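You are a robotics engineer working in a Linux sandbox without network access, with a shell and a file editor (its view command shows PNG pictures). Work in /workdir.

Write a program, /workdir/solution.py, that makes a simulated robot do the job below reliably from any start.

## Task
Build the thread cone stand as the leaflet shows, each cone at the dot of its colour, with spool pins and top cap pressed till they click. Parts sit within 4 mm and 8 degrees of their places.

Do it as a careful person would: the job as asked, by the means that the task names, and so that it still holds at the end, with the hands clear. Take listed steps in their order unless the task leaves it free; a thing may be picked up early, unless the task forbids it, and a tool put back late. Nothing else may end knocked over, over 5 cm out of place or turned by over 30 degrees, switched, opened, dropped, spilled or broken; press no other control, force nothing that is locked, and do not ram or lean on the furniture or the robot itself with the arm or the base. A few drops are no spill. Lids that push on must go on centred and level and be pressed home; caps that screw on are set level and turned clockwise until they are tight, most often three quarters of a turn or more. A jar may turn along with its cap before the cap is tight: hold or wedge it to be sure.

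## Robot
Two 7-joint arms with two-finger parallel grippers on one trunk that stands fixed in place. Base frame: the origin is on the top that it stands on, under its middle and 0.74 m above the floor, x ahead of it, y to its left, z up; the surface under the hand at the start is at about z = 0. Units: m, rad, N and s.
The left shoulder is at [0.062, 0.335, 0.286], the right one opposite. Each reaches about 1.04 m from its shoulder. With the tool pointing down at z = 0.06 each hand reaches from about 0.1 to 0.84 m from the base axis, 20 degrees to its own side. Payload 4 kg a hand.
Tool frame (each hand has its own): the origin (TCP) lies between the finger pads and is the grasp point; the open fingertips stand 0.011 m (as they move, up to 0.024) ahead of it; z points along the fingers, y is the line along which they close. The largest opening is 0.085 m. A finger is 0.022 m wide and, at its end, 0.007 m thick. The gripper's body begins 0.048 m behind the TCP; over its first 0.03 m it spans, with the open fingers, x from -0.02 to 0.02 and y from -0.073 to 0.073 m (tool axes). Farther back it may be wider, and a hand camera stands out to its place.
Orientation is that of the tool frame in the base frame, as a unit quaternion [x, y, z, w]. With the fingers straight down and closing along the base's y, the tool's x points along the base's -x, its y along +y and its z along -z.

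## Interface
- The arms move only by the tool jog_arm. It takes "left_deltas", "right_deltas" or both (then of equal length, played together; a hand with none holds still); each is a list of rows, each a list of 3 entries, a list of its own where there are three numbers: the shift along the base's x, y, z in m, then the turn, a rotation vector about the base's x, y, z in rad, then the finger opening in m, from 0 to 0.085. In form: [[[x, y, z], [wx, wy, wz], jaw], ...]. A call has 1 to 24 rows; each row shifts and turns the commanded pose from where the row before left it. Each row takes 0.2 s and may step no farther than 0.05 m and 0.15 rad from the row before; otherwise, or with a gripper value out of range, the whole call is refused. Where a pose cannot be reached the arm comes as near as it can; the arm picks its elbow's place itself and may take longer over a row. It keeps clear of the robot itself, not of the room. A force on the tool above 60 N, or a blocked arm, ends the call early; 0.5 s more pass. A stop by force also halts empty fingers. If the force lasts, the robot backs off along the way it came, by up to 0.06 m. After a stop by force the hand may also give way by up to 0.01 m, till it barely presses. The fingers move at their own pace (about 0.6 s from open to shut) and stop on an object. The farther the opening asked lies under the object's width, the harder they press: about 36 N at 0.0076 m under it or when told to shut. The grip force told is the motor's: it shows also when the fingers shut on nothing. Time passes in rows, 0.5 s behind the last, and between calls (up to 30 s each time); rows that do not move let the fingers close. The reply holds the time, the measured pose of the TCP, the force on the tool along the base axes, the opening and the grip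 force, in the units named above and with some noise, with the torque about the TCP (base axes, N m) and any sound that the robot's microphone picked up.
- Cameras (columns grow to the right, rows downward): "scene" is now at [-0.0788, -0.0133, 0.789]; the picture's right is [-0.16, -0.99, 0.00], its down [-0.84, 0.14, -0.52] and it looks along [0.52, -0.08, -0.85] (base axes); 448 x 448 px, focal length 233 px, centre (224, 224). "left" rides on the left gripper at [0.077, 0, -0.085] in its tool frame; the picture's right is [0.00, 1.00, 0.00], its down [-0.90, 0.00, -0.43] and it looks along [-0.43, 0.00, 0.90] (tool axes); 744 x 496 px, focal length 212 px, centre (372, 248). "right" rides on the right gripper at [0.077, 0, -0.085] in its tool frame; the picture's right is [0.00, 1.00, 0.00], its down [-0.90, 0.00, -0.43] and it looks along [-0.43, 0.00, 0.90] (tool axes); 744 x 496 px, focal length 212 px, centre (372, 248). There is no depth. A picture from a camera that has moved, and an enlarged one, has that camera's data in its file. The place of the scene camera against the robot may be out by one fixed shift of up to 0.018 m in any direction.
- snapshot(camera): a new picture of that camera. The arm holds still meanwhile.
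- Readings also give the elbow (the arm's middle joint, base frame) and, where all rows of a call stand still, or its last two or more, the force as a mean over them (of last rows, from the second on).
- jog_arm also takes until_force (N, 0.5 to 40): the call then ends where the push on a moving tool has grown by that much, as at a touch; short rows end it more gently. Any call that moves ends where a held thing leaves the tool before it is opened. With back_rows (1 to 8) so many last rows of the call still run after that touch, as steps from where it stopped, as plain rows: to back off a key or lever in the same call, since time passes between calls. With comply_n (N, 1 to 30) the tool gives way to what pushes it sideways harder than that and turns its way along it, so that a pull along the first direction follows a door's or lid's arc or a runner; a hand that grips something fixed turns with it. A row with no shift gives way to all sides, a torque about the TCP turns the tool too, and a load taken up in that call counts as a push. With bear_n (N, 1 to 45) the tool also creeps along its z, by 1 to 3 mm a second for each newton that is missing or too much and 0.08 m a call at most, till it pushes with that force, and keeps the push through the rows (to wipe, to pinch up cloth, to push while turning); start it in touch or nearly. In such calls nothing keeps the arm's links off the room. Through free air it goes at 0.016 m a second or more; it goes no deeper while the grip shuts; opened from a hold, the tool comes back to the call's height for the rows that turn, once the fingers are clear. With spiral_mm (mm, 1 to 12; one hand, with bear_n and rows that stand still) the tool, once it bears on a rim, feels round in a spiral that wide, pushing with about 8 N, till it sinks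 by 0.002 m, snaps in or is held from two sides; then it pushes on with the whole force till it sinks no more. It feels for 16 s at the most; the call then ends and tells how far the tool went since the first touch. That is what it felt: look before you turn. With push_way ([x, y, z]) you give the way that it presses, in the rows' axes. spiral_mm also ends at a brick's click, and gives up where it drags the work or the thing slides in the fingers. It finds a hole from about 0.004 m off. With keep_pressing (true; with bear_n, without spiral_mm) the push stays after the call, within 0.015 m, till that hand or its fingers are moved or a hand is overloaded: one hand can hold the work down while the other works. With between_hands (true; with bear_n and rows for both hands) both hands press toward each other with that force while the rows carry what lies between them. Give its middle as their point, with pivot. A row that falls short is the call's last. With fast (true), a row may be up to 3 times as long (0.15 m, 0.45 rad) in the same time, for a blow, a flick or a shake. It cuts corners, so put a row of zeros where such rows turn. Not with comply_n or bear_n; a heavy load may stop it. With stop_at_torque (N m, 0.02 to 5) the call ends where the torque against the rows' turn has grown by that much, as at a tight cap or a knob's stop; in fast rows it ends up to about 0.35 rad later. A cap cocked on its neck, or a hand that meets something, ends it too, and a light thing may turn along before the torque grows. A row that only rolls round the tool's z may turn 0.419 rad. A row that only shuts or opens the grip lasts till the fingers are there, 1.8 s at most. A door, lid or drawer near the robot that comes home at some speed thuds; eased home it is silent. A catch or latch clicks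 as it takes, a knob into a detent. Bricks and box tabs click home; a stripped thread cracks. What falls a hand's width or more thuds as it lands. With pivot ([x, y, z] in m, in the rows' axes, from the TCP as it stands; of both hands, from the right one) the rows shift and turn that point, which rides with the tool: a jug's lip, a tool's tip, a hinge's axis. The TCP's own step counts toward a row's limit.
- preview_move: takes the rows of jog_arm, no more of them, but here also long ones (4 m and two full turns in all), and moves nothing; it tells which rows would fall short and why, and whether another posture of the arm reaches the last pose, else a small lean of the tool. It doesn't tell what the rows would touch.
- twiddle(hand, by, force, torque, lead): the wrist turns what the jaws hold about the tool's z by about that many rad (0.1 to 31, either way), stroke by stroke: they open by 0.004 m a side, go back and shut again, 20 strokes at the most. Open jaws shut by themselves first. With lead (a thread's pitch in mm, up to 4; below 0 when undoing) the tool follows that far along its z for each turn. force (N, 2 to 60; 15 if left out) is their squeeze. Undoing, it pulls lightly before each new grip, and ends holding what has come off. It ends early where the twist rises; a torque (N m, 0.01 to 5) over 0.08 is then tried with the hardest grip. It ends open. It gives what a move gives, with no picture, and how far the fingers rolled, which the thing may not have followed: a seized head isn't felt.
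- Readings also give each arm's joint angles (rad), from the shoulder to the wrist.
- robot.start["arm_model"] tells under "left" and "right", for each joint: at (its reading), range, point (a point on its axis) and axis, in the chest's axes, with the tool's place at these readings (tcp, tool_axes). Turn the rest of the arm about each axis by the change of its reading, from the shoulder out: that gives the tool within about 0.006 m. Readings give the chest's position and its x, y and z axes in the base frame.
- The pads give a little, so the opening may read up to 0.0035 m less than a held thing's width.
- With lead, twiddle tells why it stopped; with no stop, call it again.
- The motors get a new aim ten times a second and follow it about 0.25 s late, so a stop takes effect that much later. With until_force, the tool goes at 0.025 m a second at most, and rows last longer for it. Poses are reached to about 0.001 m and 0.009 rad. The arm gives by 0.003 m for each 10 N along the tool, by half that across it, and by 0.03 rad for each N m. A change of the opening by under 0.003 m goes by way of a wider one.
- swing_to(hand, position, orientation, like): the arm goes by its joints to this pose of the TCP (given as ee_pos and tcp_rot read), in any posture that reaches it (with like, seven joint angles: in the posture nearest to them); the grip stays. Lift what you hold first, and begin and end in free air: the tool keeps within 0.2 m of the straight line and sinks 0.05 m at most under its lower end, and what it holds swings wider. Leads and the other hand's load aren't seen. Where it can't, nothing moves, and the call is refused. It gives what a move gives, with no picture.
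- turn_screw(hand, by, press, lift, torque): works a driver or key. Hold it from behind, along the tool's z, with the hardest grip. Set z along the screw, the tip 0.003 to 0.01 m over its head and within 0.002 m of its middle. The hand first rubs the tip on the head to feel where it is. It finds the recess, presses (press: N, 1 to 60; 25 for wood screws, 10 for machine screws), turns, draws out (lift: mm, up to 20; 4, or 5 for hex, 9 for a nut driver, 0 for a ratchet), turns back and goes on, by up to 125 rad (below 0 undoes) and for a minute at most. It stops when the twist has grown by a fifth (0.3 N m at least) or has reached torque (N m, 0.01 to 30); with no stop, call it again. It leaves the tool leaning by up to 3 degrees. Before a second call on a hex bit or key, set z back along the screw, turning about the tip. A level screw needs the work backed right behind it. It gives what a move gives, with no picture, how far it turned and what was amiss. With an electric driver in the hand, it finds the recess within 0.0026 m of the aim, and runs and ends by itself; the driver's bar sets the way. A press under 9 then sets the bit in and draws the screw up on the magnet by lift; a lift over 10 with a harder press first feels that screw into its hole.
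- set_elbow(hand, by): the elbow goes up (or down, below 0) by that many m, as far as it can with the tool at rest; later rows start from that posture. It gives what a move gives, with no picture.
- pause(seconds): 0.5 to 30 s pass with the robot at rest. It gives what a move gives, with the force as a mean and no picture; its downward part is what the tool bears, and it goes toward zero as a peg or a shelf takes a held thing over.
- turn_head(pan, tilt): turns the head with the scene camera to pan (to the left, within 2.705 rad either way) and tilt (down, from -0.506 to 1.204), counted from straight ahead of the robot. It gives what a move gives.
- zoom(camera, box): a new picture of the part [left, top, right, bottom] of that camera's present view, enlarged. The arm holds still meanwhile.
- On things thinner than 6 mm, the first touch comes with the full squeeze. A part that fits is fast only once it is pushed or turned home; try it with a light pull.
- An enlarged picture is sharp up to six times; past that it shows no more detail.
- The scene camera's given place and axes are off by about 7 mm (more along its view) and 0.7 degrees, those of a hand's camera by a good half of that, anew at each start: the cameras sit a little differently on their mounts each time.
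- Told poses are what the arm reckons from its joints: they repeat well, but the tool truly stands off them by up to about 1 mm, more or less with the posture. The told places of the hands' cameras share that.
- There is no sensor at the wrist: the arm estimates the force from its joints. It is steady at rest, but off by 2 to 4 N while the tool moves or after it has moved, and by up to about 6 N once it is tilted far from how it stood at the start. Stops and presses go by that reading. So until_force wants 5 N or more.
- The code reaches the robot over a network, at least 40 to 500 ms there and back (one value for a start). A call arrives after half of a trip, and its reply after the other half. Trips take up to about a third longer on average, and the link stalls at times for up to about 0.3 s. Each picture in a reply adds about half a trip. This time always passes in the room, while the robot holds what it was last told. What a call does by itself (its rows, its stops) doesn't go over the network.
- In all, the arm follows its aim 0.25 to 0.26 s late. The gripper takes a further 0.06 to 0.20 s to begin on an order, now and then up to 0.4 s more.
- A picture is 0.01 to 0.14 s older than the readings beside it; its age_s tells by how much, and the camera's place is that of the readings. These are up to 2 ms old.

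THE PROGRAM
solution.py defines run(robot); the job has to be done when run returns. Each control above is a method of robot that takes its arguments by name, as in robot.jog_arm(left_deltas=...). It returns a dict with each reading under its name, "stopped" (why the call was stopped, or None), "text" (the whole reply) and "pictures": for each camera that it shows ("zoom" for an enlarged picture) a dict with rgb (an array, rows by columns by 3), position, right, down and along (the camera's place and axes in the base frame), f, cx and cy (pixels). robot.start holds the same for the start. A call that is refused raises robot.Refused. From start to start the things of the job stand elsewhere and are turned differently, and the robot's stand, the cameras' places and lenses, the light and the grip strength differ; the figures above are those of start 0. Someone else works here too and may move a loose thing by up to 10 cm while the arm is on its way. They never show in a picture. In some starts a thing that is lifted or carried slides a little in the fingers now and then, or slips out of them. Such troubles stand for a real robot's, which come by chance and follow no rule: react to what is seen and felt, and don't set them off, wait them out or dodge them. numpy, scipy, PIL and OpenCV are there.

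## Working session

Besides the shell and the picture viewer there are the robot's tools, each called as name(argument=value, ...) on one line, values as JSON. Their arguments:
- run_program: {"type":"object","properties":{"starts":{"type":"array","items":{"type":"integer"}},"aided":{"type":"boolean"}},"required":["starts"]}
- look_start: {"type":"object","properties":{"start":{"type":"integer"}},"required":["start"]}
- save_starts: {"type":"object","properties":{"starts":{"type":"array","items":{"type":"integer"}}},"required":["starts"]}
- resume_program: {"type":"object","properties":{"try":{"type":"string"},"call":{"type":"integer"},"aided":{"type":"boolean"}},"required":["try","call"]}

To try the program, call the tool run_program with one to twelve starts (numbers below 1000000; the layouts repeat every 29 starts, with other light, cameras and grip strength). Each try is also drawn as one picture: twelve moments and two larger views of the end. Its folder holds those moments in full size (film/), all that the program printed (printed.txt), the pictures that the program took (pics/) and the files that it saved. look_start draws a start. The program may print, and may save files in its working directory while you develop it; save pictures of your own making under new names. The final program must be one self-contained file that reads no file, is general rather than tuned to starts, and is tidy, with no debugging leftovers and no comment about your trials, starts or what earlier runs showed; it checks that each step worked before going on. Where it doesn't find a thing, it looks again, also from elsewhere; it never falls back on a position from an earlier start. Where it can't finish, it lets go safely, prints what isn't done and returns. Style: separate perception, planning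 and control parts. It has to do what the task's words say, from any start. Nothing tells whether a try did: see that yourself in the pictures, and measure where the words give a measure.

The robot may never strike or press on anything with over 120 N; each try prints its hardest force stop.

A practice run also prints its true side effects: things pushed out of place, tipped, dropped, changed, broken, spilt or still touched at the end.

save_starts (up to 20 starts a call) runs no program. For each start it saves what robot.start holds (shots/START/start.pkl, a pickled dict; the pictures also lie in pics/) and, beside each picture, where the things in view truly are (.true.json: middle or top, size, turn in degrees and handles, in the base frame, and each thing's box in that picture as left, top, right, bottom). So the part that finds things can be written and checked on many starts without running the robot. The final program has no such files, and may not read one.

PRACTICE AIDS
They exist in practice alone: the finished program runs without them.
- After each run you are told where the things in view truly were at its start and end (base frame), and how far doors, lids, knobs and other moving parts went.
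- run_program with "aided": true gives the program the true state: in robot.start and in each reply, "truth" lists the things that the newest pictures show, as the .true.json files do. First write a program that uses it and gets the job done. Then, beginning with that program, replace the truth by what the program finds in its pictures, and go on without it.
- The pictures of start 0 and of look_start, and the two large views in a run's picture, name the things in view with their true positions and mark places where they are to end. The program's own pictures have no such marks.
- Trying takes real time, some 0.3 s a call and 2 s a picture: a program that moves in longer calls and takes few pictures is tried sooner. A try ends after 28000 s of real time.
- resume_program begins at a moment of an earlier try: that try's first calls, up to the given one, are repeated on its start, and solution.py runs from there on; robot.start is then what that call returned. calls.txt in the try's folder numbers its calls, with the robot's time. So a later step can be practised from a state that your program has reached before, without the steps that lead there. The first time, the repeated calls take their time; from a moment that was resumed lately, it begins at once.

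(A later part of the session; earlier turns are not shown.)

```bash
cd /workdir; cat src/d_fit.py src/e_colour.py src/f_parts.py
```

```text
# ======================================================================================
# Perception
# ======================================================================================

class View:
    """One picture with its camera; screens are (shape, pose) pairs that stand in its way."""

    def __init__(self, picture, mount=Pose(), screens=()):
        axes = np.array([picture["right"], picture["down"], picture["along"]], float).T
        self.told = Pose(picture["position"], Rotation.from_matrix(axes).as_matrix())
        self.pose = self.told @ mount
        self.f = float(picture["f"])
        self.centre = np.array([picture["cx"], picture["cy"]]) - 0.5
        self.rgb = np.asarray(picture["rgb"], np.uint8)
        self.size = np.array(self.rgb.shape[1::-1])
        self.screens = list(screens)
        self.tone = np.log(cv2.GaussianBlur(self.rgb.astype(np.float32), (0, 0), 0.8) + 25)
        self.masks = {}

    def project(self, points):
        q = self.pose.to_local(points)
        return self.centre + self.f * q[..., :2] / np.maximum(q[..., 2:], 1e-3)

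    def on_level(self, pixels, z):
        """Where the pixels' rays meet the level plane at height z."""
        flat = (np.asarray(pixels, float) - self.centre) / self.f
        rays = np.concatenate([flat, np.ones_like(flat[..., :1])], axis=-1) @ self.pose.R.T
        return self.pose.p + rays * (z - self.pose.p[2]) / np.minimum(rays[..., 2:], -1e-3)

    def scale(self, point):
        """Pixels per metre at a point."""
        return self.f / np.maximum(self.pose.to_local(point)[..., 2], 0.02)

    def frames(self, points, margin=0):
        """Which points are inside the picture."""
        pixels = self.project(points)
        return ((pixels > margin) & (pixels < self.size - margin)).all(axis=1)

    def shows(self, points, screens=(), margin=3):
        """Which points are inside the picture and behind no screen."""
        return self.frames(points, margin) & in_sight(points, self.pose.p, [*self.screens, *screens])

    def blind(self):
        """The pixels in which a screen hides the table."""
        grid = np.stack(np.meshgrid(*(np.arange(4, n, 8) for n in self.size)), axis=-1)
        hidden = ~in_sight(self.on_level(grid.reshape(-1, 2), 0.03), self.pose.p, self.screens)
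        hidden = cv2.dilate(hidden.reshape(grid.shape[:2]).astype(np.uint8), np.ones((2, 2), np.uint8))
        return cv2.resize(hidden, tuple(self.size.tolist()), interpolation=cv2.INTER_NEAREST) > 0


def in_sight(points, eye, screens):
    """Which points no screen hides from the eye."""
    free = np.ones(len(points), bool)
    for shape, pose in screens:
        rays, middle = unit(points - eye), pose.to_world(shape.middle) - eye
        near = free & (np.linalg.norm(np.cross(rays, middle), axis=1) < shape.radius)
        if near.any():
            free[near] = ~shape.hides(pose.to_local(points[near]), pose.to_local(eye), 0.0)
    return free


class EdgeSearch:
    """The colour steps that one view has across the edges of a shape at an expected pose."""

    def __init__(self, view, shape, pose, pivot, reach, screens):
        scale = view.scale(pose.to_world(shape.middle))
        local, along = shape.edges(pose.to_local(view.pose.p), max(6 / scale, shape.radius / 40))
        points, along = pose.to_world(local), along @ pose.R.T
        pixels = view.project(points)
        tangent = (view.project(points + 1e-4 * along) - pixels) / (1e-4 * scale)
        length = np.linalg.norm(tangent, axis=1)
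        keep = view.shows(points, screens, 5) & (length > 0.12)
        self.total, self.scale = len(points), scale
        self.points, self.pixels = points[keep], pixels[keep]
        tangent = tangent[keep] / length[keep, None]
        self.normal = tangent[:, ::-1] * [1, -1]
        shifts = np.array([((view.project(self.points + 1e-5 * axis) - self.pixels) * self.normal).sum(axis=1)
                           for axis in np.eye(3)]).T / 1e-5
        self.jacobian = np.c_[shifts, np.cross(self.points - pivot, shifts)]
        self.half = int(np.clip(reach * scale, 4, 110)) + 3
        self.steps = self._steps(view, tangent) if keep.any() else np.zeros((0, 2 * self.half + 1))

    def _steps(self, view, tangent):
        offsets = np.arange(-self.half - 3, self.half + 4)
        line = self.pixels[:, None] + offsets[None, :, None] * self.normal[:, None]
        profile = np.mean([cv2.remap(view.tone, (line + side * tangent[:, None]).astype(np.float32), None,
                                     cv2.INTER_LINEAR, borderMode=cv2.BORDER_REPLICATE)
                           for side in (-2, 0, 2)], axis=0)
        step = (profile[:, 4:-2] - profile[:, 2:-4] + 0.5 * (profile[:, 5:-1] - profile[:, 1:-5])) / 1.5
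        grey = step.mean(axis=2, keepdims=True)
        return np.sqrt(grey[..., 0] ** 2 + 2 * ((step - grey) ** 2).sum(axis=2))

    def peaks(self):
        """For each edge point and whole offset: the strength (0 to 1) and true offset of a step."""
        before, here, after = self.steps[:, :-2], self.steps[:, 1:-1], self.steps[:, 2:]
        strength = np.where((here > before) & (here >= after), here ** 2 / (here ** 2 + 0.07 ** 2), 0)
        fraction = (after - before) / np.maximum(2 * (2 * here - before - after), 1e-9)
        return strength, np.arange(1 - self.half, self.half) + fraction.clip(-0.5, 0.5)


# A fitted pose; shown is the share of its edges in view, support the share of those that the
# pictures bear out.
Fit = namedtuple("Fit", "pose support shown")


def search_offset(searches, basis, rng):
    """The change of pose, in units of its prior, that brings most edges onto colour steps."""
    best = np.zeros((1, basis.shape[1]))
    peaks = [s.peaks()[0].astype(np.float32) for s in searches]
    gains = [s.jacobian @ basis for s in searches]
    for spread, count, kept in ((1.0, 1500, 30), (0.3, 900, 15), (0.1, 600, 8), (0.04, 400, 1)):
        trials = best[rng.integers(len(best), size=count)] + spread * rng.normal(size=(count, best.shape[1]))
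        trials = np.r_[best, trials]
        score = -0.004 * sum(map(len, peaks)) * (trials ** 2).sum(axis=1)
        for search, strength, gain in zip(searches, peaks, gains):
            width = max(1.2, 0.2 * spread * np.median(np.linalg.norm(gain, axis=1)))
            near = strength.copy()
            for k in range(1, min(int(2.5 * width) + 1, strength.shape[1])):
                weight = np.exp(-0.5 * (k / width) ** 2)
                near[:, k:] = np.maximum(near[:, k:], weight * strength[:, :-k])
                near[:, :-k] = np.maximum(near[:, :-k], weight * strength[:, k:])
            near = np.pad(near, ((0, 0), (1, 1)))
            index = np.rint(trials @ gain.T + search.half).astype(int).clip(0, near.shape[1] - 1)
            score += near[np.arange(len(near)), index].sum(axis=1)
        best = trials[np.argsort(-score)[:kept]]
    return best[0]


def settle_offset(searches, basis, offset, noise):
    """Weighted least squares on the nearest colour steps; offset is the change made so far."""
    change = np.zeros_like(offset)
    peaks = [s.peaks() for s in searches]
    for width in (2.5, 1.5, 1.2):
        normal, rhs, held = np.eye(len(offset)), -offset.copy(), 0.0
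        for search, (strength, place) in zip(searches, peaks):
            gain = search.jacobian @ basis
            blur = max(width, 0.00012 * width * search.scale)
            match = strength * np.exp(-0.5 * ((place - (gain @ change)[:, None]) / blur) ** 2)
            rows, nearest = np.arange(len(match)), match.argmax(axis=1)
            weight = match[rows, nearest] / (0.4 ** 2 + (noise * search.scale) ** 2) * min(1, 25 / len(rows))
            normal += gain.T @ (gain * weight[:, None])
            rhs += gain.T @ (weight * place[rows, nearest])
            held += match[rows, nearest].sum()
        change = np.linalg.solve(normal, rhs)
    return change, held


def fit_shape(shape, pose, views, spread, axes=np.eye(3), pivot=None, screens=(), noise=0.0001):
    """Fits a shape's edges to the views, starting from pose.

    spread is how far it may be off: three shifts along the axes, three turns about them through
    the pivot. What has a spread of 0 is held fixed.
    """
    spread = np.asarray(spread, float)
    pivot = pose.to_world(shape.middle) if pivot is None else pivot
    basis = (np.kron(np.eye(2), axes) * spread)[:, spread > 0]
    offset = np.zeros(basis.shape[1])
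    reach = 2.5 * max(spread[:3].max(), spread[3:].max() * shape.radius)
    rng = np.random.default_rng(0)

    def moved():
        change = basis @ offset
        return pose.turned_about(pivot, rot(change[3:])).shifted(change[:3]), pivot + change[:3]

    for stage in range(5):
        searches = [EdgeSearch(v, shape, *moved(), reach if stage == 0 else 0.001, screens) for v in views]
        total = sum(s.total for s in searches)
        searches = [s for s in searches if len(s.points) >= 6]
        if not searches:
            return Fit(pose, 0.0, 0.0)
        if stage == 0:
            offset = search_offset(searches, basis, rng)
        else:
            change, held = settle_offset(searches, basis, offset, noise)
            offset = offset + change
    count = sum(len(s.points) for s in searches)
    return Fit(moved()[0], held / count, count / total)


USUAL_MAT_COLOUR = np.array([160.0, 125.0, 130.0])


def mat_colour(rgb, share, otherwise):
    """The pink mat's colour in a picture, if it fills at least that share of it."""
    colour = cv2.blur(rgb, (3, 3))[::2, ::2].astype(np.float32) + 4
    red, green, blue = np.log(colour).transpose(2, 0, 1)
    tint, middle = np.dstack([red + blue - 2 * green, red - blue]), (0.35, 0.19)
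    for spread in ((0.18, 0.29), (0.13, 0.2)):
        pink = (np.abs(tint - middle) < spread).all(axis=2) & (colour[..., 0] > 55)
        pink = cv2.erode(pink.astype(np.uint8), np.ones((3, 3), np.uint8)) > 0
        if pink.mean() < share:
            return otherwise
        middle = np.median(tint[pink], axis=0)
    colour = colour[pink]
    light = colour.sum(axis=1)
    return np.median(colour[light >= np.percentile(light, 40)], axis=0)


def colour_masks(view, reference):
    """Sorts the pixels by material; colours count relative to the mat's, which cancels the cast."""
    tone = np.log((cv2.GaussianBlur(view.rgb.astype(np.float32), (0, 0), 0.8) + 4) / reference)
    light, red, blue = tone.mean(axis=2), tone[..., 0] - tone[..., 1], tone[..., 2] - tone[..., 1]
    neutral = (red > -0.42) & (red < -0.11) & (np.abs(blue) < 0.13)
    return {
        "mat": (np.abs(red) < 0.13) & (np.abs(blue) < 0.11) & (light > -0.7),
        "yellow": (blue < -0.58) & (np.abs(red + 0.03) < 0.14),
        "red": (red > 0.3) & (blue > -0.22),
        "green": (red < -0.48) & (blue < -0.2),
        "blue": (red < -0.25) & (blue > 0.2),
        "brass": (blue < -0.42) & (red > -0.23) & (red < 0.4) & (light > -1.3),
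        "grey": neutral & (blue - red > 0.12) & (light > -0.85) & (light < 0.12),
        "black": (light < -0.5) & (red > -0.5) & (red < 0) & (np.abs(blue) < 0.2),
        "steel": narrow_or_bright(view, neutral, light),
    }


def narrow_or_bright(view, mask, light):
    """What is left of a mask without its broad, evenly lit areas."""
    size = int(np.clip(0.024 * view.scale(view.on_level(view.centre, 0.0)), 5, 120)) | 1
    disc = cv2.getStructuringElement(cv2.MORPH_ELLIPSE, (size, size))
    broad = cv2.morphologyEx(mask.astype(np.uint8), cv2.MORPH_OPEN, disc)
    around_it = cv2.medianBlur((light * 50 + 150).clip(0, 255).astype(np.uint8), size) / 50 - 3
    return mask & ((cv2.dilate(broad, np.ones((3, 3), np.uint8)) == 0) | (light > around_it + 0.2))


def seen_area(view, pixel, area, z):
    """The level area at height z that so many pixels cover."""
    middle, right, below = view.on_level(pixel + np.array([[0, 0], [1, 0], [0, 1]]), z)
    return area * abs(np.cross(right - middle, below - middle)[2])


def find_dots(view, colour):
    """The places of the patches that have the colour and the size of a dot on the plate."""
    top = MAT_TOP + PLATE_TOP
    _, _, stats, centres = cv2.connectedComponentsWithStats(view.masks[colour].astype(np.uint8))
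    return [view.on_level(centre, top) for centre, area in zip(centres[1:], stats[1:, cv2.CC_STAT_AREA])
            if area >= 4 and 0.3 < seen_area(view, centre, area, top) / (np.pi * DOT_RADIUS ** 2) < 2.6][:12]


def find_plate(view):
    """The plate's pose and the colours of its dots in the order of HOLES_X, or None."""
    best = None
    for row in map(np.array, itertools.product(*(find_dots(view, colour) for colour in COLOURS))):
        middle = row.mean(axis=0)
        along = unit(row[np.linalg.norm(row - middle, axis=1).argmax()] - middle)
        order = np.argsort((row - middle) @ along)
        if np.abs(row[order] - middle - np.outer(HOLES_X, along)).max() > 0.008:
            continue
        for sign in (1, -1):
            pose = upright(middle - PLATE_TOP * Z, np.arctan2(sign * along[1], sign * along[0]))
            pose = pose.shifted(-DOTS_Y * pose.R[:, 1])
            fit = fit_shape(PLATE, pose, [view], [0.004, 0.004, 0.005, 0, 0, 0.01])
            if fit.support > 0.35 and (best is None or fit.support > best[0].support):
                best = fit, [COLOURS[i] for i in order[::sign]]
    return best and (best[0].pose.at_height(MAT_TOP), best[1])


def find_board(view, plate):
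    """The pose of the board that the plate stands on, from the outline of its mat, or None."""
    mat = cv2.morphologyEx((view.masks["mat"] & ~view.blind).astype(np.uint8), cv2.MORPH_OPEN, np.ones((3, 3)))
    spots = view.on_level(np.argwhere(mat)[:, ::-1], MAT_TOP)
    spots = spots[np.linalg.norm(spots - plate.p, axis=1) < 0.6]
    if len(spots) < 500:
        return None
    best = None
    for yaw in plate.yaw + np.linspace(-0.3, 0.3, 13):
        local, middle, count = upright(plate.p, yaw).to_local(spots), np.zeros(3), 0
        for axis, half in enumerate(MAT_HALF):
            shifts = np.arange(-0.15, 0.15, 0.004)
            ordered = np.sort(local[:, axis])
            inside = np.searchsorted(ordered, shifts + half) - np.searchsorted(ordered, shifts - half)
            middle[axis], count = shifts[inside > 0.997 * inside.max()].mean(), count + inside.max()
        if best is None or count > best[0]:
            best = count, (upright(plate.p, yaw) @ Pose(middle)).at_height(0)
    fit = fit_shape(BOARD, best[1], [view], [0.012, 0.012, 0.008, 0.01, 0.01, 0.03], screens=[(PLATE, plate)])
    return fit.pose if fit.support > 0.2 else None


def calibrate(views, plate):
    """A hand camera's true place on its mount and the plate's pose, from views of the plate."""
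    marks = np.array([(x, y, PLATE_TOP) for x in HOLES_X for y in (0, DOTS_Y)])
    seen = []
    for view in views:
        fit = fit_shape(PLATE, plate, [view], [0.005, 0.005, 0.005, 0.005, 0.005, 0.02])
        fit = fit_shape(PLATE, fit.pose, [view], [0.001, 0.001, 0.001, 0.01, 0.01, 0.005])
        if fit.support > 0.4 and fit.shown > 0.5:
            seen.append((view, view.project(fit.pose.to_world(marks))))
    if len(seen) < 3:
        return None

    def poses(x):
        return Pose(x[:3], rot(x[3:6])), upright(plate.p + [x[6], x[7], 0], plate.yaw + x[8])

    def misfit(x):
        mount, base = poses(x)
        slack = x[9:].reshape(-1, 6)
        errors = [x[:3] / 0.004, x[3:6] / 0.008, (slack / ([0.0003] * 3 + [0.0008] * 3)).ravel()]
        for (view, pixels), give in zip(seen, slack):
            q = (view.told @ mount @ Pose(give[:3], rot(give[3:]))).to_local(base.to_world(marks))
            errors.append((view.centre + view.f * q[:, :2] / q[:, 2:] - pixels).ravel() / 0.2)
        return np.concatenate(errors)

    solution = least_squares(misfit, np.zeros(9 + 6 * len(seen)), x_scale=0.001)
    return poses(solution.x) if solution.cost < 60 * len(seen) else None


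@functools.lru_cache(maxsize=None)
def attitudes(kind):
    """The orientations in which a part may rest on a level top, standing ones first."""
    step = min(0.4, 0.6 * kind.width / kind.shape.radius)

    def all_round(span):
        return upright(np.zeros(3), compass(int(np.ceil(span / step)), span))

    ways = [all_round(2 * np.pi / kind.turns)]
    if kind is not BAR:
        ways.append(all_round(np.pi if kind.two_ended else 2 * np.pi) @ Pose(R=rot(Y * (np.pi / 2 + kind.slope))))
    if kind in (HOLDER, CAP):
        ways.append(Pose(R=rot(np.pi * Y)))
    return stack(ways).R


def resting(shape, turn, middle, ground):
    """The pose of a shape that is let down onto the ground with its middle over a spot."""
    pose = Pose(middle - turn @ shape.middle, turn)
    return pose.shifted(np.multiply.outer(ground.lack(pose.to_world(shape.surface)), Z))


def ways_to_rest(shape, pose, ground):
    """Poses near a level one, each with how far its tilt may be off: level, and tipped over an edge."""
    middle, corners = pose.to_world(shape.middle), pose.to_world(shape.corners)
    levels = np.unique(ground.under(middle + circle(0.004, 0, 8)).round(3))
    feet = (pose.to_world(shape.surface)[:, None] + circle(0.004, 0, 4)).reshape(-1, 3) * [1, 1, 0]
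    rise = ground.under(feet) - levels[0]
    edge = rise.max() > 0.002
    ways = [(pose.shifted((level - corners[:, 2].min()) * Z), 0.015 if edge else 0.004) for level in levels]
    if edge and rise.min() < 0.002:
        uphill = unit(feet[rise > 0.002].mean(axis=0) - feet[rise < 0.002].mean(axis=0))
        least = min(0.3, rise.max() / np.ptp(corners @ uphill))
        ways += [(resting(shape, rot(angle * np.cross(uphill, Z)) @ pose.R, middle, ground), 0.3 * least)
                 for angle in (1.1 * least, 1.7 * least)]
    return ways


def end_for_end(kind, pose):
    """The poses for which a lying slim part may be mistaken: turned round, or moved along by its thin end."""
    both = pose, pose.turned_about(pose.to_world(kind.shape.middle), rot(np.pi * Z))
    return [way.shifted(shift * way.axis) for way in both for shift in (-0.012, 0, 0.012)]


def coloured(kind, turn):
    """The corners of what shows a part's colour: standing steel mirrors the table, except on top."""
    shape = kind.shape
    if kind.slim and abs(turn[2, 2]) > 0.8:
        return shape.corners[(shape.corners - shape.middle)[:, 2] * turn[2, 2] > 0.25 * shape.height]
    return shape.solids[0].corners


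def match_colour(view, kind, pose, reach):
    """How well the part's colour fills its outline and ends there, 1 at best, and the pose, moved by
    up to reach, at which it does."""
    body = pose.to_world(coloured(kind, pose.R))
    middle = body.mean(axis=0)
    scale = view.scale(middle)
    shrink = min(1.0, (14 if reach else 28) / (scale * kind.width))
    corners = view.project(body) * shrink
    rim, slack = int(np.ceil(0.22 * kind.width * scale * shrink)), int(reach * scale * shrink)
    origin = np.floor(corners.min(axis=0)) - rim - 1
    size = (corners.max(axis=0) - origin).astype(int) + rim + 3
    if size.max() > 600:
        return 0.0, pose

    def silhouette(points):
        hull = cv2.convexHull(np.rint((view.project(points) * shrink - origin) * 16).astype(np.int32))
        return cv2.fillConvexPoly(np.zeros(size[::-1], np.float32), hull, 1, shift=4)

    inside = silhouette(body)
    border = cv2.dilate(inside, cv2.getStructuringElement(cv2.MORPH_ELLIPSE, (2 * rim + 1,) * 2)) - inside
    for other in (pose.to_world(solid.corners) for solid in kind.shape.solids[1:]):
        if view.scale(other).mean() > 1.03 * scale and not kind.slim:
            inside *= 1 - 0.95 * silhouette(other)
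    patch = cv2.warpAffine(colour_evidence(view, kind.material), np.c_[np.eye(2) * shrink, slack - origin],
                           tuple((size + 2 * slack).tolist()), borderValue=0.5)
    scores = cv2.matchTemplate(patch, inside / inside.sum() - border / border.sum(), cv2.TM_CCORR)
    _, score, _, place = cv2.minMaxLoc(scores)
    moved = view.on_level(view.project(middle) + (np.array(place) - slack) / shrink, middle[2])
    return score, pose.shifted(moved - middle)


def colour_evidence(view, material):
    return np.where(view.blind, 0.5, view.masks[material]).astype(np.float32)


def colour_patches(view, kind, wanted):
    """The middle pixels of the part-sized patches of its colour, at places that wanted lets pass."""
    pixels = np.argwhere((view.masks[kind.material] & ~view.blind)[::3, ::3])[:, ::-1] * 3
    spots = view.on_level(pixels, MAT_TOP + min(kind.shape.height / 2, kind.width))
    keep = wanted(spots) & (view.scale(spots) * kind.width > 5.5)
    pixels, spots = pixels[keep], spots[keep]
    radius = min(kind.shape.radius, 2 * kind.width) if kind.slim else kind.shape.radius
    for _ in range(150):
        if not len(spots):
            break
        near = np.linalg.norm(spots - spots[0], axis=1) < 2.2 * radius
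        middle = spots[near].mean(axis=0)
        near = np.linalg.norm(spots - middle, axis=1) < 1.4 * radius
        if 9 * near.sum() > 0.25 * (view.scale(middle) * kind.width) ** 2:
            yield pixels[near].mean(axis=0)
        near[0] = True
        pixels, spots = pixels[~near], spots[~near]


# A part as one view has it: the rating is 1 at best, and scale is the view's in pixels per metre.
Sighting = namedtuple("Sighting", "pose rating scale")


def fit_part(view, kind, guess, ways, screens):
    """The best sighting that comes of the ways in which a part may rest where the view has the guess."""
    best, pixel = Sighting(guess, 0.0, 0.0), view.project(guess.to_world(kind.shape.middle))
    for pose, tilt in ways:
        middle = pose.to_world(kind.shape.middle)
        pose, scale = pose.shifted(view.on_level(pixel, middle[2]) - middle), view.scale(middle)
        shift = 0.001 + 0.03 * max(kind.width, kind.shape.radius) + 1 / scale
        stands = abs(pose.axis[2]) > 0.8 and kind is not BAR
        spin = 0.12 * (not kind.round) if stands else min(0.12, 0.2 * kind.width / kind.shape.radius)
        fit = fit_shape(kind.shape, pose, [view], [shift, shift, 0, tilt, tilt, spin], screens=screens)
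        rating = (fit.support * min(1, fit.shown / 0.5) + match_colour(view, kind, fit.pose, 0)[0]) / 2
        rating -= 0.03 * (pose.tilt > 0.8) + 0.015 * (tilt > 0.015)
        if rating > best.rating:
            best = Sighting(fit.pose, rating, scale)
    return best


def hole_evidence(view, pose):
    """How much the cap's foot looks like a flat face with a dark hole; above 0 where it does."""
    def tones(radii):
        pixels = view.project(pose.to_world(np.concatenate([circle(r, 0, 12) for r in radii])))
        return cv2.remap(view.tone.mean(axis=2), pixels[None].astype(np.float32), None, cv2.INTER_LINEAR)

    low, face, high = np.percentile(tones((0.006, 0.0075, 0.009)), (10, 25, 90))
    return face - np.percentile(tones((0.0008, 0.0016, 0.0024)), 25) - 0.5 * (high - low) - 0.07


def right_way_round(view, sighting, screens):
    """The cap as it was sighted, or end for end: its ends look alike but for the hole in its foot."""
    def merit(way):
        foot_shows = unit(way.pose.p - view.pose.p) @ way.pose.axis > 0.15
        return way.rating + foot_shows * np.clip(2 * hole_evidence(view, way.pose), -0.3, 0.3)

    ways = [sighting]
    for _ in range(3):
        flipped = ways[-1].pose @ Pose(CAP.shape.height * Z, rot(np.pi * Y))
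        ways.append(fit_part(view, CAP, flipped, [(flipped, 0.016)], screens))
    return max(ways, key=merit)


def sight_parts(view, kind, ground, screens, wanted, tries=3):
    """The sightings of a kind of part that lies loose in the view."""
    sightings = []
    for pixel in colour_patches(view, kind, wanted):
        matches = []
        for turn in attitudes(kind):
            centre = coloured(kind, turn).mean(axis=0)
            height = -((kind.shape.corners - centre) @ turn[2]).min()
            height += ground.under(view.on_level(pixel, MAT_TOP + height))
            pose = Pose(view.on_level(pixel, height) - turn @ centre, turn)
            matches.append(match_colour(view, kind, pose, 0.7 * kind.shape.radius))
        order = sorted(range(len(matches)), key=lambda i: -matches[i][0])
        if matches[order[0]][0] > 0.3:
            guesses = [matches[i][1] for i in order[:tries] + [0] * (kind.round and 0 not in order[:tries])]
            sighting = max((fit_part(view, kind, guess, ways_to_rest(kind.shape, guess, ground), screens)
                            for guess in guesses), key=lambda s: s.rating)
            if sighting.rating > 0.38 and wanted(sighting.pose.to_world([kind.shape.middle]))[0]:
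                sightings.append(sighting)
    return sightings
```

```bash
cd /workdir; cat src/g_bench.py src/m_control.py
```

```text
SURE = 0.6


@dataclass(eq=False)
class Thing:
    """A part on the table; its state is loose, racked or seated. Setbacks holds, by arm and pitch,
    the added cost of the grips that have failed on it."""
    kind: Kind
    pose: Pose
    state: str = "loose"
    rating: float = 1.0
    scale: float = 0.0
    inspected: bool = False
    staged: int = 0
    setbacks: Counter = field(default_factory=Counter)

    @property
    def body(self):
        return self.kind.shape, self.pose

    @property
    def middle(self):
        return self.pose.to_world(self.kind.shape.middle)


def overlap(body, other):
    """How deep a body's surface reaches into another body; below 0 where they are apart."""
    (shape, pose), (other_shape, other_pose) = body, other
    apart = np.linalg.norm(pose.to_world(shape.middle) - other_pose.to_world(other_shape.middle))
    if apart > shape.radius + other_shape.radius:
        return shape.radius + other_shape.radius - apart
    return -other_shape.distance(other_pose.to_local(pose.to_world(shape.surface))).min()


def refit(view, thing, screens):
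    """A close fit of a thing whose pose is well known."""
    spin = 0 if thing.kind.round and abs(thing.pose.axis[2]) > 0.8 else min(0.03, 0.0015 / thing.kind.shape.radius)
    return fit_shape(*thing.body, [view], [0.002, 0.002, 0.0003, 0.003, 0.003, spin], screens=screens)


def fit_slim(view, load, pose, axes, pivot):
    """Fits a slim part between the fingers by its ends. Its slide along itself hardly shows and is left
    to be felt; a wide tip is looked for only once it has failed to go in."""
    kind, tips = load.kind, np.linspace(-0.18, 0.18, 19) if load.setbacks else [0.0]
    fits = [fit_shape(kind.shape.ends, pose.turned_about(pivot, rot(tip * axes[:, 1])), [view],
                      [0.0017, 0.0004, 0.0002, 0, 0.012, 0], axes, pivot) for tip in tips]
    best = max(fits, key=lambda fit: fit.support - 0.5 * angle_of(fit.pose.R @ pose.R.T))
    return fit_shape(kind.shape, best.pose, [view], [0, 0.0003, 0, 0.003, 0, 0.006 * (not kind.round)], axes, pivot)


def fit_held(view, load, tool):
    """Fits a part between the fingers, which may have slid down or tipped from the pose at which they
    took it."""
    kind, pose, pivot, closing = load.kind, tool @ load.taken, tool.to_world(0.012 * Z), tool.R[:, 1]
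    down = -unit(Z - closing * closing[2])
    axes = np.c_[np.cross(closing, down), closing, down]
    if kind.slim:
        return fit_slim(view, load, pose, axes, pivot)

    def fits_from(starts, spread):
        fits = [fit_shape(kind.shape, start, [view], spread, axes, pivot) for start in starts]
        return sorted(fits, key=lambda fit: -fit.support)

    room, firm = kind.shape.height - kind.grip + 0.012, [0.0007, 0.0005, 0.0012, 0.004, 0.012, 0.006]
    unmoved, = fits_from([pose], firm)
    slides = pose.shifted(np.outer(np.arange(0.002, room, 0.002), down))
    fits = [unmoved] + fits_from([*slides, tool @ load.held], firm)
    fits += fits_from([pose, pose.shifted(0.01 * down)], [0.002, 0.0005, 0.004, 0.004, 0.08, 0.02])
    if max(fit.support for fit in fits) < 0.6:
        shifts = level_grid(np.arange(-0.012, 0.013, 0.006), np.arange(-0.006, room, 0.006))[:, [0, 2, 1]] @ axes.T
        loose = [0.003, 0.001, 0.003, 0.02, 0.06, 0.02]
        found = fits_from([pose.turned_about(pivot, rot(tip * closing)).shifted(shift)
                           for tip in (-0.12, 0, 0.12) for shift in shifts], loose)
        fits += [fit for fit in fits_from([fit.pose for fit in found[:6]], loose) if fit.support > 0.6]

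    def merit(fit):
        tipped, moved = angle_of(fit.pose.R @ pose.R.T) > 0.035, np.linalg.norm(fit.pose.p - pose.p) > 0.003
        return fit.support - 0.05 * tipped - 0.04 * moved + 0.02 * (fit is unmoved)

    return max(fits, key=merit)


class Bench:
    """What is known of the things on the table."""

    def __init__(self, board, plate):
        self.things, self.seated, self.ghosts = [], {}, []
        self.missing = LOOSE_PARTS + RACKED_PARTS
        self.lost_at = None
        self.board = board
        self.put_plate(plate)

    def put_plate(self, plate):
        """Takes a new pose of the plate, which carries the seated parts along."""
        for thing in self.seated.values():
            thing.pose = plate @ self.plate.inverse() @ thing.pose
        self.plate = plate
        self.ground = Relief([(BOARD, self.board), (PLATE, plate)], 0.0)

    def wall_gap(self, points):
        return WALL_Y - self.board.to_local(points)[..., 1]

    def on_table(self, points):
        local = self.board.to_local(points)[..., :2]
        return ((local > TABLE_LOW) & (local < TABLE_HIGH)).all(axis=-1) & (points[..., 0] > -0.03)

    def stand_gap(self, points):
        """How far the points are from the plate's row of holes, seen from above."""
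        x, y, _ = np.moveaxis(self.plate.to_local(points), -1, 0)
        return np.hypot((np.abs(x) - HOLES_X[-1]).clip(0), y)

    def slots(self, kind):
        """The poses of the rack's slots for a slim part."""
        row, z = (PIN_SLOTS, PIN_SLOT_FLOOR) if kind is PIN else (MAST_SLOTS, MAT_TOP)
        return [self.board @ Pose([x, RACK_Y, z]) for x in row]

    def measure_board(self, guess, views):
        """Fits the board, and notes the pins and masts in its rack, these in the order that fits better."""
        starts = [upright(guess.p, yaw) for yaw in (guess.yaw, self.plate.yaw)]
        self.board = max((fit_shape(BOARD, start, views, [0.004, 0.004, 0, 0, 0, 0.008], screens=[(PLATE, self.plate)])
                          for start in starts), key=lambda fit: fit.support).pose
        self.put_plate(self.plate)

        def support(masts):
            return sum(fit_shape(kind.shape, slot, [view], [0.002, 0.002, 0.0005, 0, 0, 0]).support
                       for kind, slot in zip(masts, self.slots(LOWER_MAST)) for view in views)

        masts = max(itertools.permutations((LOWER_MAST, UPPER_MAST)), key=support)
        for kind, slot in zip((PIN,) * 4 + masts, self.slots(PIN) + self.slots(LOWER_MAST)):
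            self.things.append(Thing(kind, slot, "racked", inspected=True))

    def bodies(self, without=None):
        return [(BOARD, self.board), (LEAFLET, self.board), (PLATE, self.plate)] + [
            thing.body for thing in self.things if thing is not without]

    def seat(self, step):
        """The pose at which the step's part ends: in line with the part that it goes on."""
        seat = self.plate @ Pose([step.x, 0, step.z])
        return Pose(self.seated[step.on].pose.p, seat.R).at_height(seat.p[2]) if step.on else seat

    def target(self, step):
        """The body that takes up the step's part."""
        if not step.on:
            return PLATE, self.plate
        below = self.seated[step.on]
        return BAR_WITH_PEG if below.kind is BAR else below.kind.shape, below.pose

    def note_seated(self, step, pose):
        self.seated[step] = Thing(step.kind, pose, "seated")
        self.things.append(self.seated[step])
        self.missing.remove(step.kind)

    def note_unseated(self, step):
        thing = self.seated.pop(step)
        self.things.remove(thing)
        self.missing.append(step.kind)
        self.lost_at = thing.middle

    def after(self, steps):
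        """The bench as it will be once the steps are done."""
        later = copy.copy(self)
        later.things, later.seated, later.missing = list(self.things), dict(self.seated), list(self.missing)
        for step in steps:
            for thing in later.free(step.kind)[:1]:
                later.forget(thing)
            later.note_seated(step, later.seat(step))
        return later

    def free(self, kind):
        """The likeliest sightings of the kind's parts that are yet to be built in."""
        found = sorted((t for t in self.things if t.kind is kind and t.state != "seated"), key=lambda t: -t.rating)
        return found[:self.missing.count(kind)]

    def unseen(self):
        """The kinds of which some part has not been seen well."""
        return {kind for kind in self.missing
                if sum(t.rating > SURE or t.inspected for t in self.free(kind)) < self.missing.count(kind)}

    def forget(self, thing, ghost=False):
        """Drops a thing; a ghost is a place that only looked like it."""
        self.things.remove(thing)
        if ghost:
            self.ghosts.append(thing)

    def open_to(self, view, kind):
        """A test of which places in the view a loose part of the kind may be seen at."""
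        others = [t.body for t in self.things
                  if t.state != "loose" or t.kind is not kind and t.rating > SURE and t in self.free(t.kind)]
        walls = [(LEAFLET, self.board), (POST, Pose()), (COLUMNS, Pose())]

        def wanted(spots):
            on_table = self.on_table(spots)
            on_table[on_table] = view.shows(spots[on_table], others + walls, margin=0)
            return on_table

        return wanted, others

    def update(self, view, kinds=()):
        """Drops the loose parts that are gone from the view, and looks in it for those of the given
        kinds and for all that have moved or are not known well."""
        kinds = set(kinds)
        for thing in [t for t in self.things if t.state == "loose" and not t.kind.slim]:
            corners, screens = thing.pose.to_world(thing.kind.shape.corners), self.bodies(thing)[1:]
            close = view.scale(thing.middle) * thing.kind.width > 13 and unit(view.pose.p - thing.middle)[2] > 0.45
            if close and view.shows(corners, screens).mean() > 0.8:
                score, matched = match_colour(view, thing.kind, thing.pose, 0.012)
                if score < 0.15 or gap(matched, thing.pose) > 0.008:
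                    kinds.add(thing.kind)
                if score < 0.15:
                    self.forget(thing, ghost=thing.rating < SURE and not thing.inspected)
                    self.lost_at = thing.middle if thing.rating > SURE else self.lost_at
        for kind in sorted(kinds | self.unseen(), key=lambda k: (-k.shape.radius, k.name)):
            if kind.slim and self._back_in_rack(view, kind):
                continue
            wanted, others = self.open_to(view, kind)
            for sighting in sight_parts(view, kind, self.ground, others, wanted):
                if not kind.slim or self._plausible(kind, sighting.pose, others):
                    self._merge(Thing(kind, sighting.pose, "loose", sighting.rating, sighting.scale))
            self._prune()
        if not self.unseen():
            self.lost_at = None

    def _back_in_rack(self, view, kind):
        """Looks whether a slim part has fallen back into one of the empty slots."""
        spread = [0.0005, 0.0005, 0, 0.03, 0.03, 0.1 * (not kind.round)]
        for slot in self.slots(kind):
            empty = all(np.linalg.norm(t.pose.p - slot.p) > 0.005 for t in self.things if t.state == "racked")
            if empty and view.scale(slot.p) * kind.width > 5.5:
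                fit = fit_shape(kind.shape, slot, [view], spread, pivot=slot.p, screens=self.open_to(view, kind)[1])
                if fit.support + match_colour(view, kind, fit.pose, 0)[0] > 0.95:
                    self.things.append(Thing(kind, fit.pose, "racked", inspected=True))
                    return True
        return False

    def _plausible(self, kind, pose, others):
        """Whether a part can be at the pose; the plate's edges look like slim parts that lie there."""
        depth = max(overlap((kind.shape, pose), other) for other in others + [(PLATE, self.plate)])
        if not kind.slim:
            return depth < 0.005
        points = self.plate.to_local(pose.to_world(kind.shape.surface))
        off_edge = PLATE.solids[0].distance(points * [1, 1, 0] + PLATE_TOP / 2 * Z)
        return depth < 0.002 and np.abs(off_edge).mean() > 0.0075

    def _prune(self):
        """Drops the sightings that clash with a better one, and those that are one too many of their kind
        if they are doubtful or right beside a part of the same colour."""
        def clash(thing, other):
            play = 0.3 * thing.kind.width
            within = other.kind.shape.distance(other.pose.to_local(thing.middle)) < play
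            return within or overlap(other.body, thing.body) > play

        def doubtful(thing):
            alike = [t for t in self.things if t is not thing and t.kind.material == thing.kind.material]
            return thing.rating < SURE or any(overlap(thing.body, other.body) > -0.015 for other in alike)

        for thing in sorted(self.things, key=lambda t: t.rating):
            if thing.state == "loose" and not thing.inspected:
                clashes = any(other.rating > thing.rating and clash(thing, other) for other in self.things)
                if clashes or thing not in self.free(thing.kind) and doubtful(thing):
                    self.forget(thing)

    def _merge(self, new):
        def close(thing):
            reach = 0.5 * new.kind.width + 0.5 * new.kind.shape.radius
            return thing.kind is new.kind and np.linalg.norm(thing.middle - new.middle) < reach

        if new.rating < 0.65 and any(map(close, self.ghosts)):
            return
        old = next((t for t in self.things if t.state == "loose" and close(t)), None)
        if old is None:
            self.things.append(new)
        elif old.inspected and np.linalg.norm(old.middle - new.middle) < 0.008:
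            return
        elif new.rating + 0.1 * np.log(new.scale / old.scale) > old.rating or new.rating > 0.7:
            old.pose, old.rating, old.scale, old.inspected = new.pose, new.rating, new.scale, False

    def inspect(self, view, thing):
        """Measures a loose thing in a close view; it counts as inspected if it is really there."""
        kind = thing.kind
        wanted, others = self.open_to(view, kind)
        sightings = sight_parts(view, kind, self.ground, others, wanted, tries=6)
        sightings = [s for s in sightings if np.linalg.norm(s.pose.p - thing.pose.p) < 2.2 * kind.shape.radius]
        sightings.append(fit_part(view, kind, thing.pose, [(thing.pose, 0.016)], others))
        best = max(sightings, key=lambda s: s.rating)
        if kind.slim and best.pose.tilt > 0.8:
            sightings += [fit_part(view, kind, pose, [(pose, 0.004)], others) for pose in end_for_end(kind, best.pose)]
        best = max(sightings, key=lambda s: s.rating)
        thing.pose, thing.rating, thing.scale = right_way_round(view, best, others) if kind is CAP else best
        whole = view.frames(thing.pose.to_world(kind.shape.corners)).all()
        clear = thing.rating > (0.45 if kind.slim else 0.5)
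        thing.inspected = whole and clear and self._plausible(kind, thing.pose, others)


class Eyes:
    """Takes pictures and keeps what is known of each camera."""

    def __init__(self, robot, arms):
        self.robot, self.arms = robot, arms
        self.mounts = {}
        self.lenses = {name: View(picture) for name, picture in robot.start["pictures"].items()}
        self.mat = {name: mat_colour(view.rgb, 0.002, USUAL_MAT_COLOUR) for name, view in self.lenses.items()}

    def take(self, camera, points=None):
        """A view from the camera, enlarged to the points where there are some."""
        if points is None:
            picture = self.robot.snapshot(camera=camera)["pictures"][camera]
            self.lenses[camera] = View(picture)
        else:
            picture = self.robot.zoom(camera=camera, box=self._box(camera, points))["pictures"]["zoom"]
        view = View(picture, self.mounts.get(camera, Pose()), [(POST, Pose())])
        for side, arm in self.arms.items():
            view.screens += [(finger_shape(max(round(arm.width * 1000) - 1, 0)), arm.pose)]
            view.screens += [] if side == camera else [(WRIST, arm.pose), (arm.chain.links(arm.joints), Pose())]
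        if points is None:
            self.mat[camera] = mat_colour(view.rgb, 0.005 if camera == "scene" else 0.01, self.mat[camera])
        view.masks = colour_masks(view, self.mat[camera])
        return view

    def _box(self, camera, points):
        lens = self.lenses[camera]
        lens.pose = self.arms[camera].pose @ CAMERA if camera in self.arms else lens.told
        lens.pose = lens.pose @ self.mounts.get(camera, Pose())
        pixels = lens.project(points).clip(0, lens.size)
        low, high = pixels.min(axis=0), pixels.max(axis=0)
        half = lens.size / 2 * np.clip(((high - low) / lens.size).max(), 1 / 6, 1)
        middle = np.clip((low + high) / 2, half, lens.size - half)
        return np.r_[middle - half, middle + half].tolist()


def around(shape, pose, margin):
    corners = pose.to_world(shape.corners)
    return np.concatenate([corners + margin * d for d in (X, -X, Y, -Y)])


# ======================================================================================
# Control
# ======================================================================================

class Trouble(Exception):
    """A step did not go as planned; the text says how."""


class Arm:
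    """One arm; aim is the commanded pose of its tool, and load what it holds."""

    def __init__(self, robot, side):
        self.robot, self.side = robot, side
        start = robot.start
        self.chain = Chain(start["arm_model"][side], Pose(start["chest position"], np.array(start["chest axes"]).T))
        self.clicked, self.resting, self.load = False, False, None
        self.wall_gap = lambda points: np.full(points.shape[:-1], np.inf)
        self._read(start)
        self.aim, self.opening = self.pose, OPEN

    @property
    def hemmed_in(self):
        """Whether the elbow could swing into the wall."""
        return bool(self.wall_gap(self.chain.shoulder) < 0.45)

    @property
    def reversed(self):
        """Whether the upper arm has rolled over, which leaves the shoulder little of its range."""
        return abs(self.joints[2]) > 1.7

    @property
    def reluctance(self):
        """What it costs to call on this arm rather than the other."""
        return 0.4 * self.resting + 2 * self.hemmed_in

    def _read(self, reply):
        side = self.side
        self.pose = Pose(reply[side + "_ee_pos"], Rotation.from_quat(reply[side + "_tcp_rot"]).as_matrix())
        self.width = reply[side + "_gripper_width"]
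        self.joints = np.array(reply[side + "_joint angles"])
        sounds = " ".join(line for line in reply["text"].splitlines() if line.startswith("heard"))
        self.clicked = self.clicked or "snap" in sounds or "click" in sounds
        return reply["stopped"]

    def _rows(self, poses):
        before = stack([self.aim, poses[:-1]])
        turns = rotvec_of(poses.R @ before.R.swapaxes(1, 2))
        return {self.side + "_deltas": [[shift.tolist(), turn.tolist(), self.opening]
                                        for shift, turn in zip(poses.p - before.p, turns)]}

    def jog(self, poses, **how):
        """Runs through the poses, one to a row; returns why the arm stopped early, or None."""
        self.resting = False
        for part in np.array_split(np.arange(len(poses.p)), -(-len(poses.p) // 24)):
            stopped = self._read(self.robot.jog_arm(**self._rows(poses[part]), **how))
            self.aim = poses[part[-1]]
            if stopped:
                self.aim = Pose(self.pose.p, self.aim.R if how else self.pose.R)
            if self.load and self.width < 0.4 * self.load.width:
                raise Trouble(f"the {self.load.kind.name} slipped out of the fingers")
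            if stopped:
                return stopped
        return None

    def can_follow(self, path):
        picked = np.unique(np.linspace(0, len(path.p) - 1, 24).round().astype(int))
        try:
            return "every row is in reach" in self.robot.preview_move(**self._rows(path[picked]))["text"]
        except self.robot.Refused:
            return False

    def rows_along(self, path):
        stops = stack([self.aim, path])
        legs = [straight(a, b, 0.045) for a, b in zip(stops, path) if gap(a, b) > 1e-6]
        return stack(legs + [path[-1]])

    def steady_rows(self, rows):
        """How many of the rows can be run before the elbow strays from its highest place."""
        q = self.chain.track(self.joints, rows)
        elbows = self.chain.forward(q)[1][:, 3]
        off = np.linalg.norm(elbows - self.chain.solve(rows)[2][:, 3], axis=1)
        cramped = (self.wall_gap(elbows) < ELBOW_ROOM + 0.025) | self.hemmed_in & (np.abs(q[:, 6]) > 2.3)
        strays = (off > 0.15) | (off > 0.015) & cramped | (off > 0.04) & (np.abs(q[:, 2]) > 1.0)
        return strays.argmax() if strays.any() else len(q)

    def follow(self, path):
        """A long move through free air, with halts to raise the elbow where it would stray."""
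        rows = self.rows_along(path)
        for _ in range(8):
            count = self.steady_rows(rows)
            if count >= len(rows.p) - 1:
                break
            if count:
                self.run(rows[:count])
                rows = rows[count:]
            self.raise_elbow()
            if self.steady_rows(rows[:1]) == 0:
                self.run(rows[:1])
                rows = rows[1:]
        self.run(rows)

    def run(self, rows):
        """Runs the rows and makes sure that the tool arrives."""
        stopped = self.jog(rows)
        if not stopped and 0.0015 < gap(self.pose, self.aim) < 0.03:
            self.aim = self.pose
            stopped = self.jog(stack([straight(self.aim, rows[-1]), rows[-1]]))
        if stopped or gap(self.pose, rows[-1]) > 0.004:
            self.aim = self.pose
            raise Trouble(f"the {self.side} arm did not get through: {stopped or 'it fell short'}")
        self.aim = self.aim.shifted(0.4 * (self.pose.p - self.aim.p))

    def go(self, pose, step=0.03):
        self.run(self.rows_along(straight(self.aim, pose, step)))

    def feel(self, pose, force, step=0.004):
        """Goes toward the pose until the push has grown by force; returns whether it touched."""
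        return self.jog(straight(self.aim, pose, step), until_force=force) is not None

    def grip(self, opening):
        self.opening = float(np.clip(opening, 0, OPEN))
        self.jog(stack([self.aim] * 2))

    def release(self):
        load, self.load = self.load, None
        self.grip(load.width + RELEASE_PLAY)

    def raise_elbow(self):
        self._read(self.robot.set_elbow(hand=self.side, by=0.15))
        self.aim = self.pose

    def unwind(self):
        """Swings the joints back to the usual posture; the tool stays where it is."""
        with contextlib.suppress(self.robot.Refused):
            self._read(self.robot.swing_to(hand=self.side, position=self.pose.p.tolist(),
                                           orientation=Rotation.from_matrix(self.pose.R).as_quat().tolist(),
                                           like=self.chain.solve(self.pose.flat())[0][0].tolist()))
        self.aim = self.pose
```

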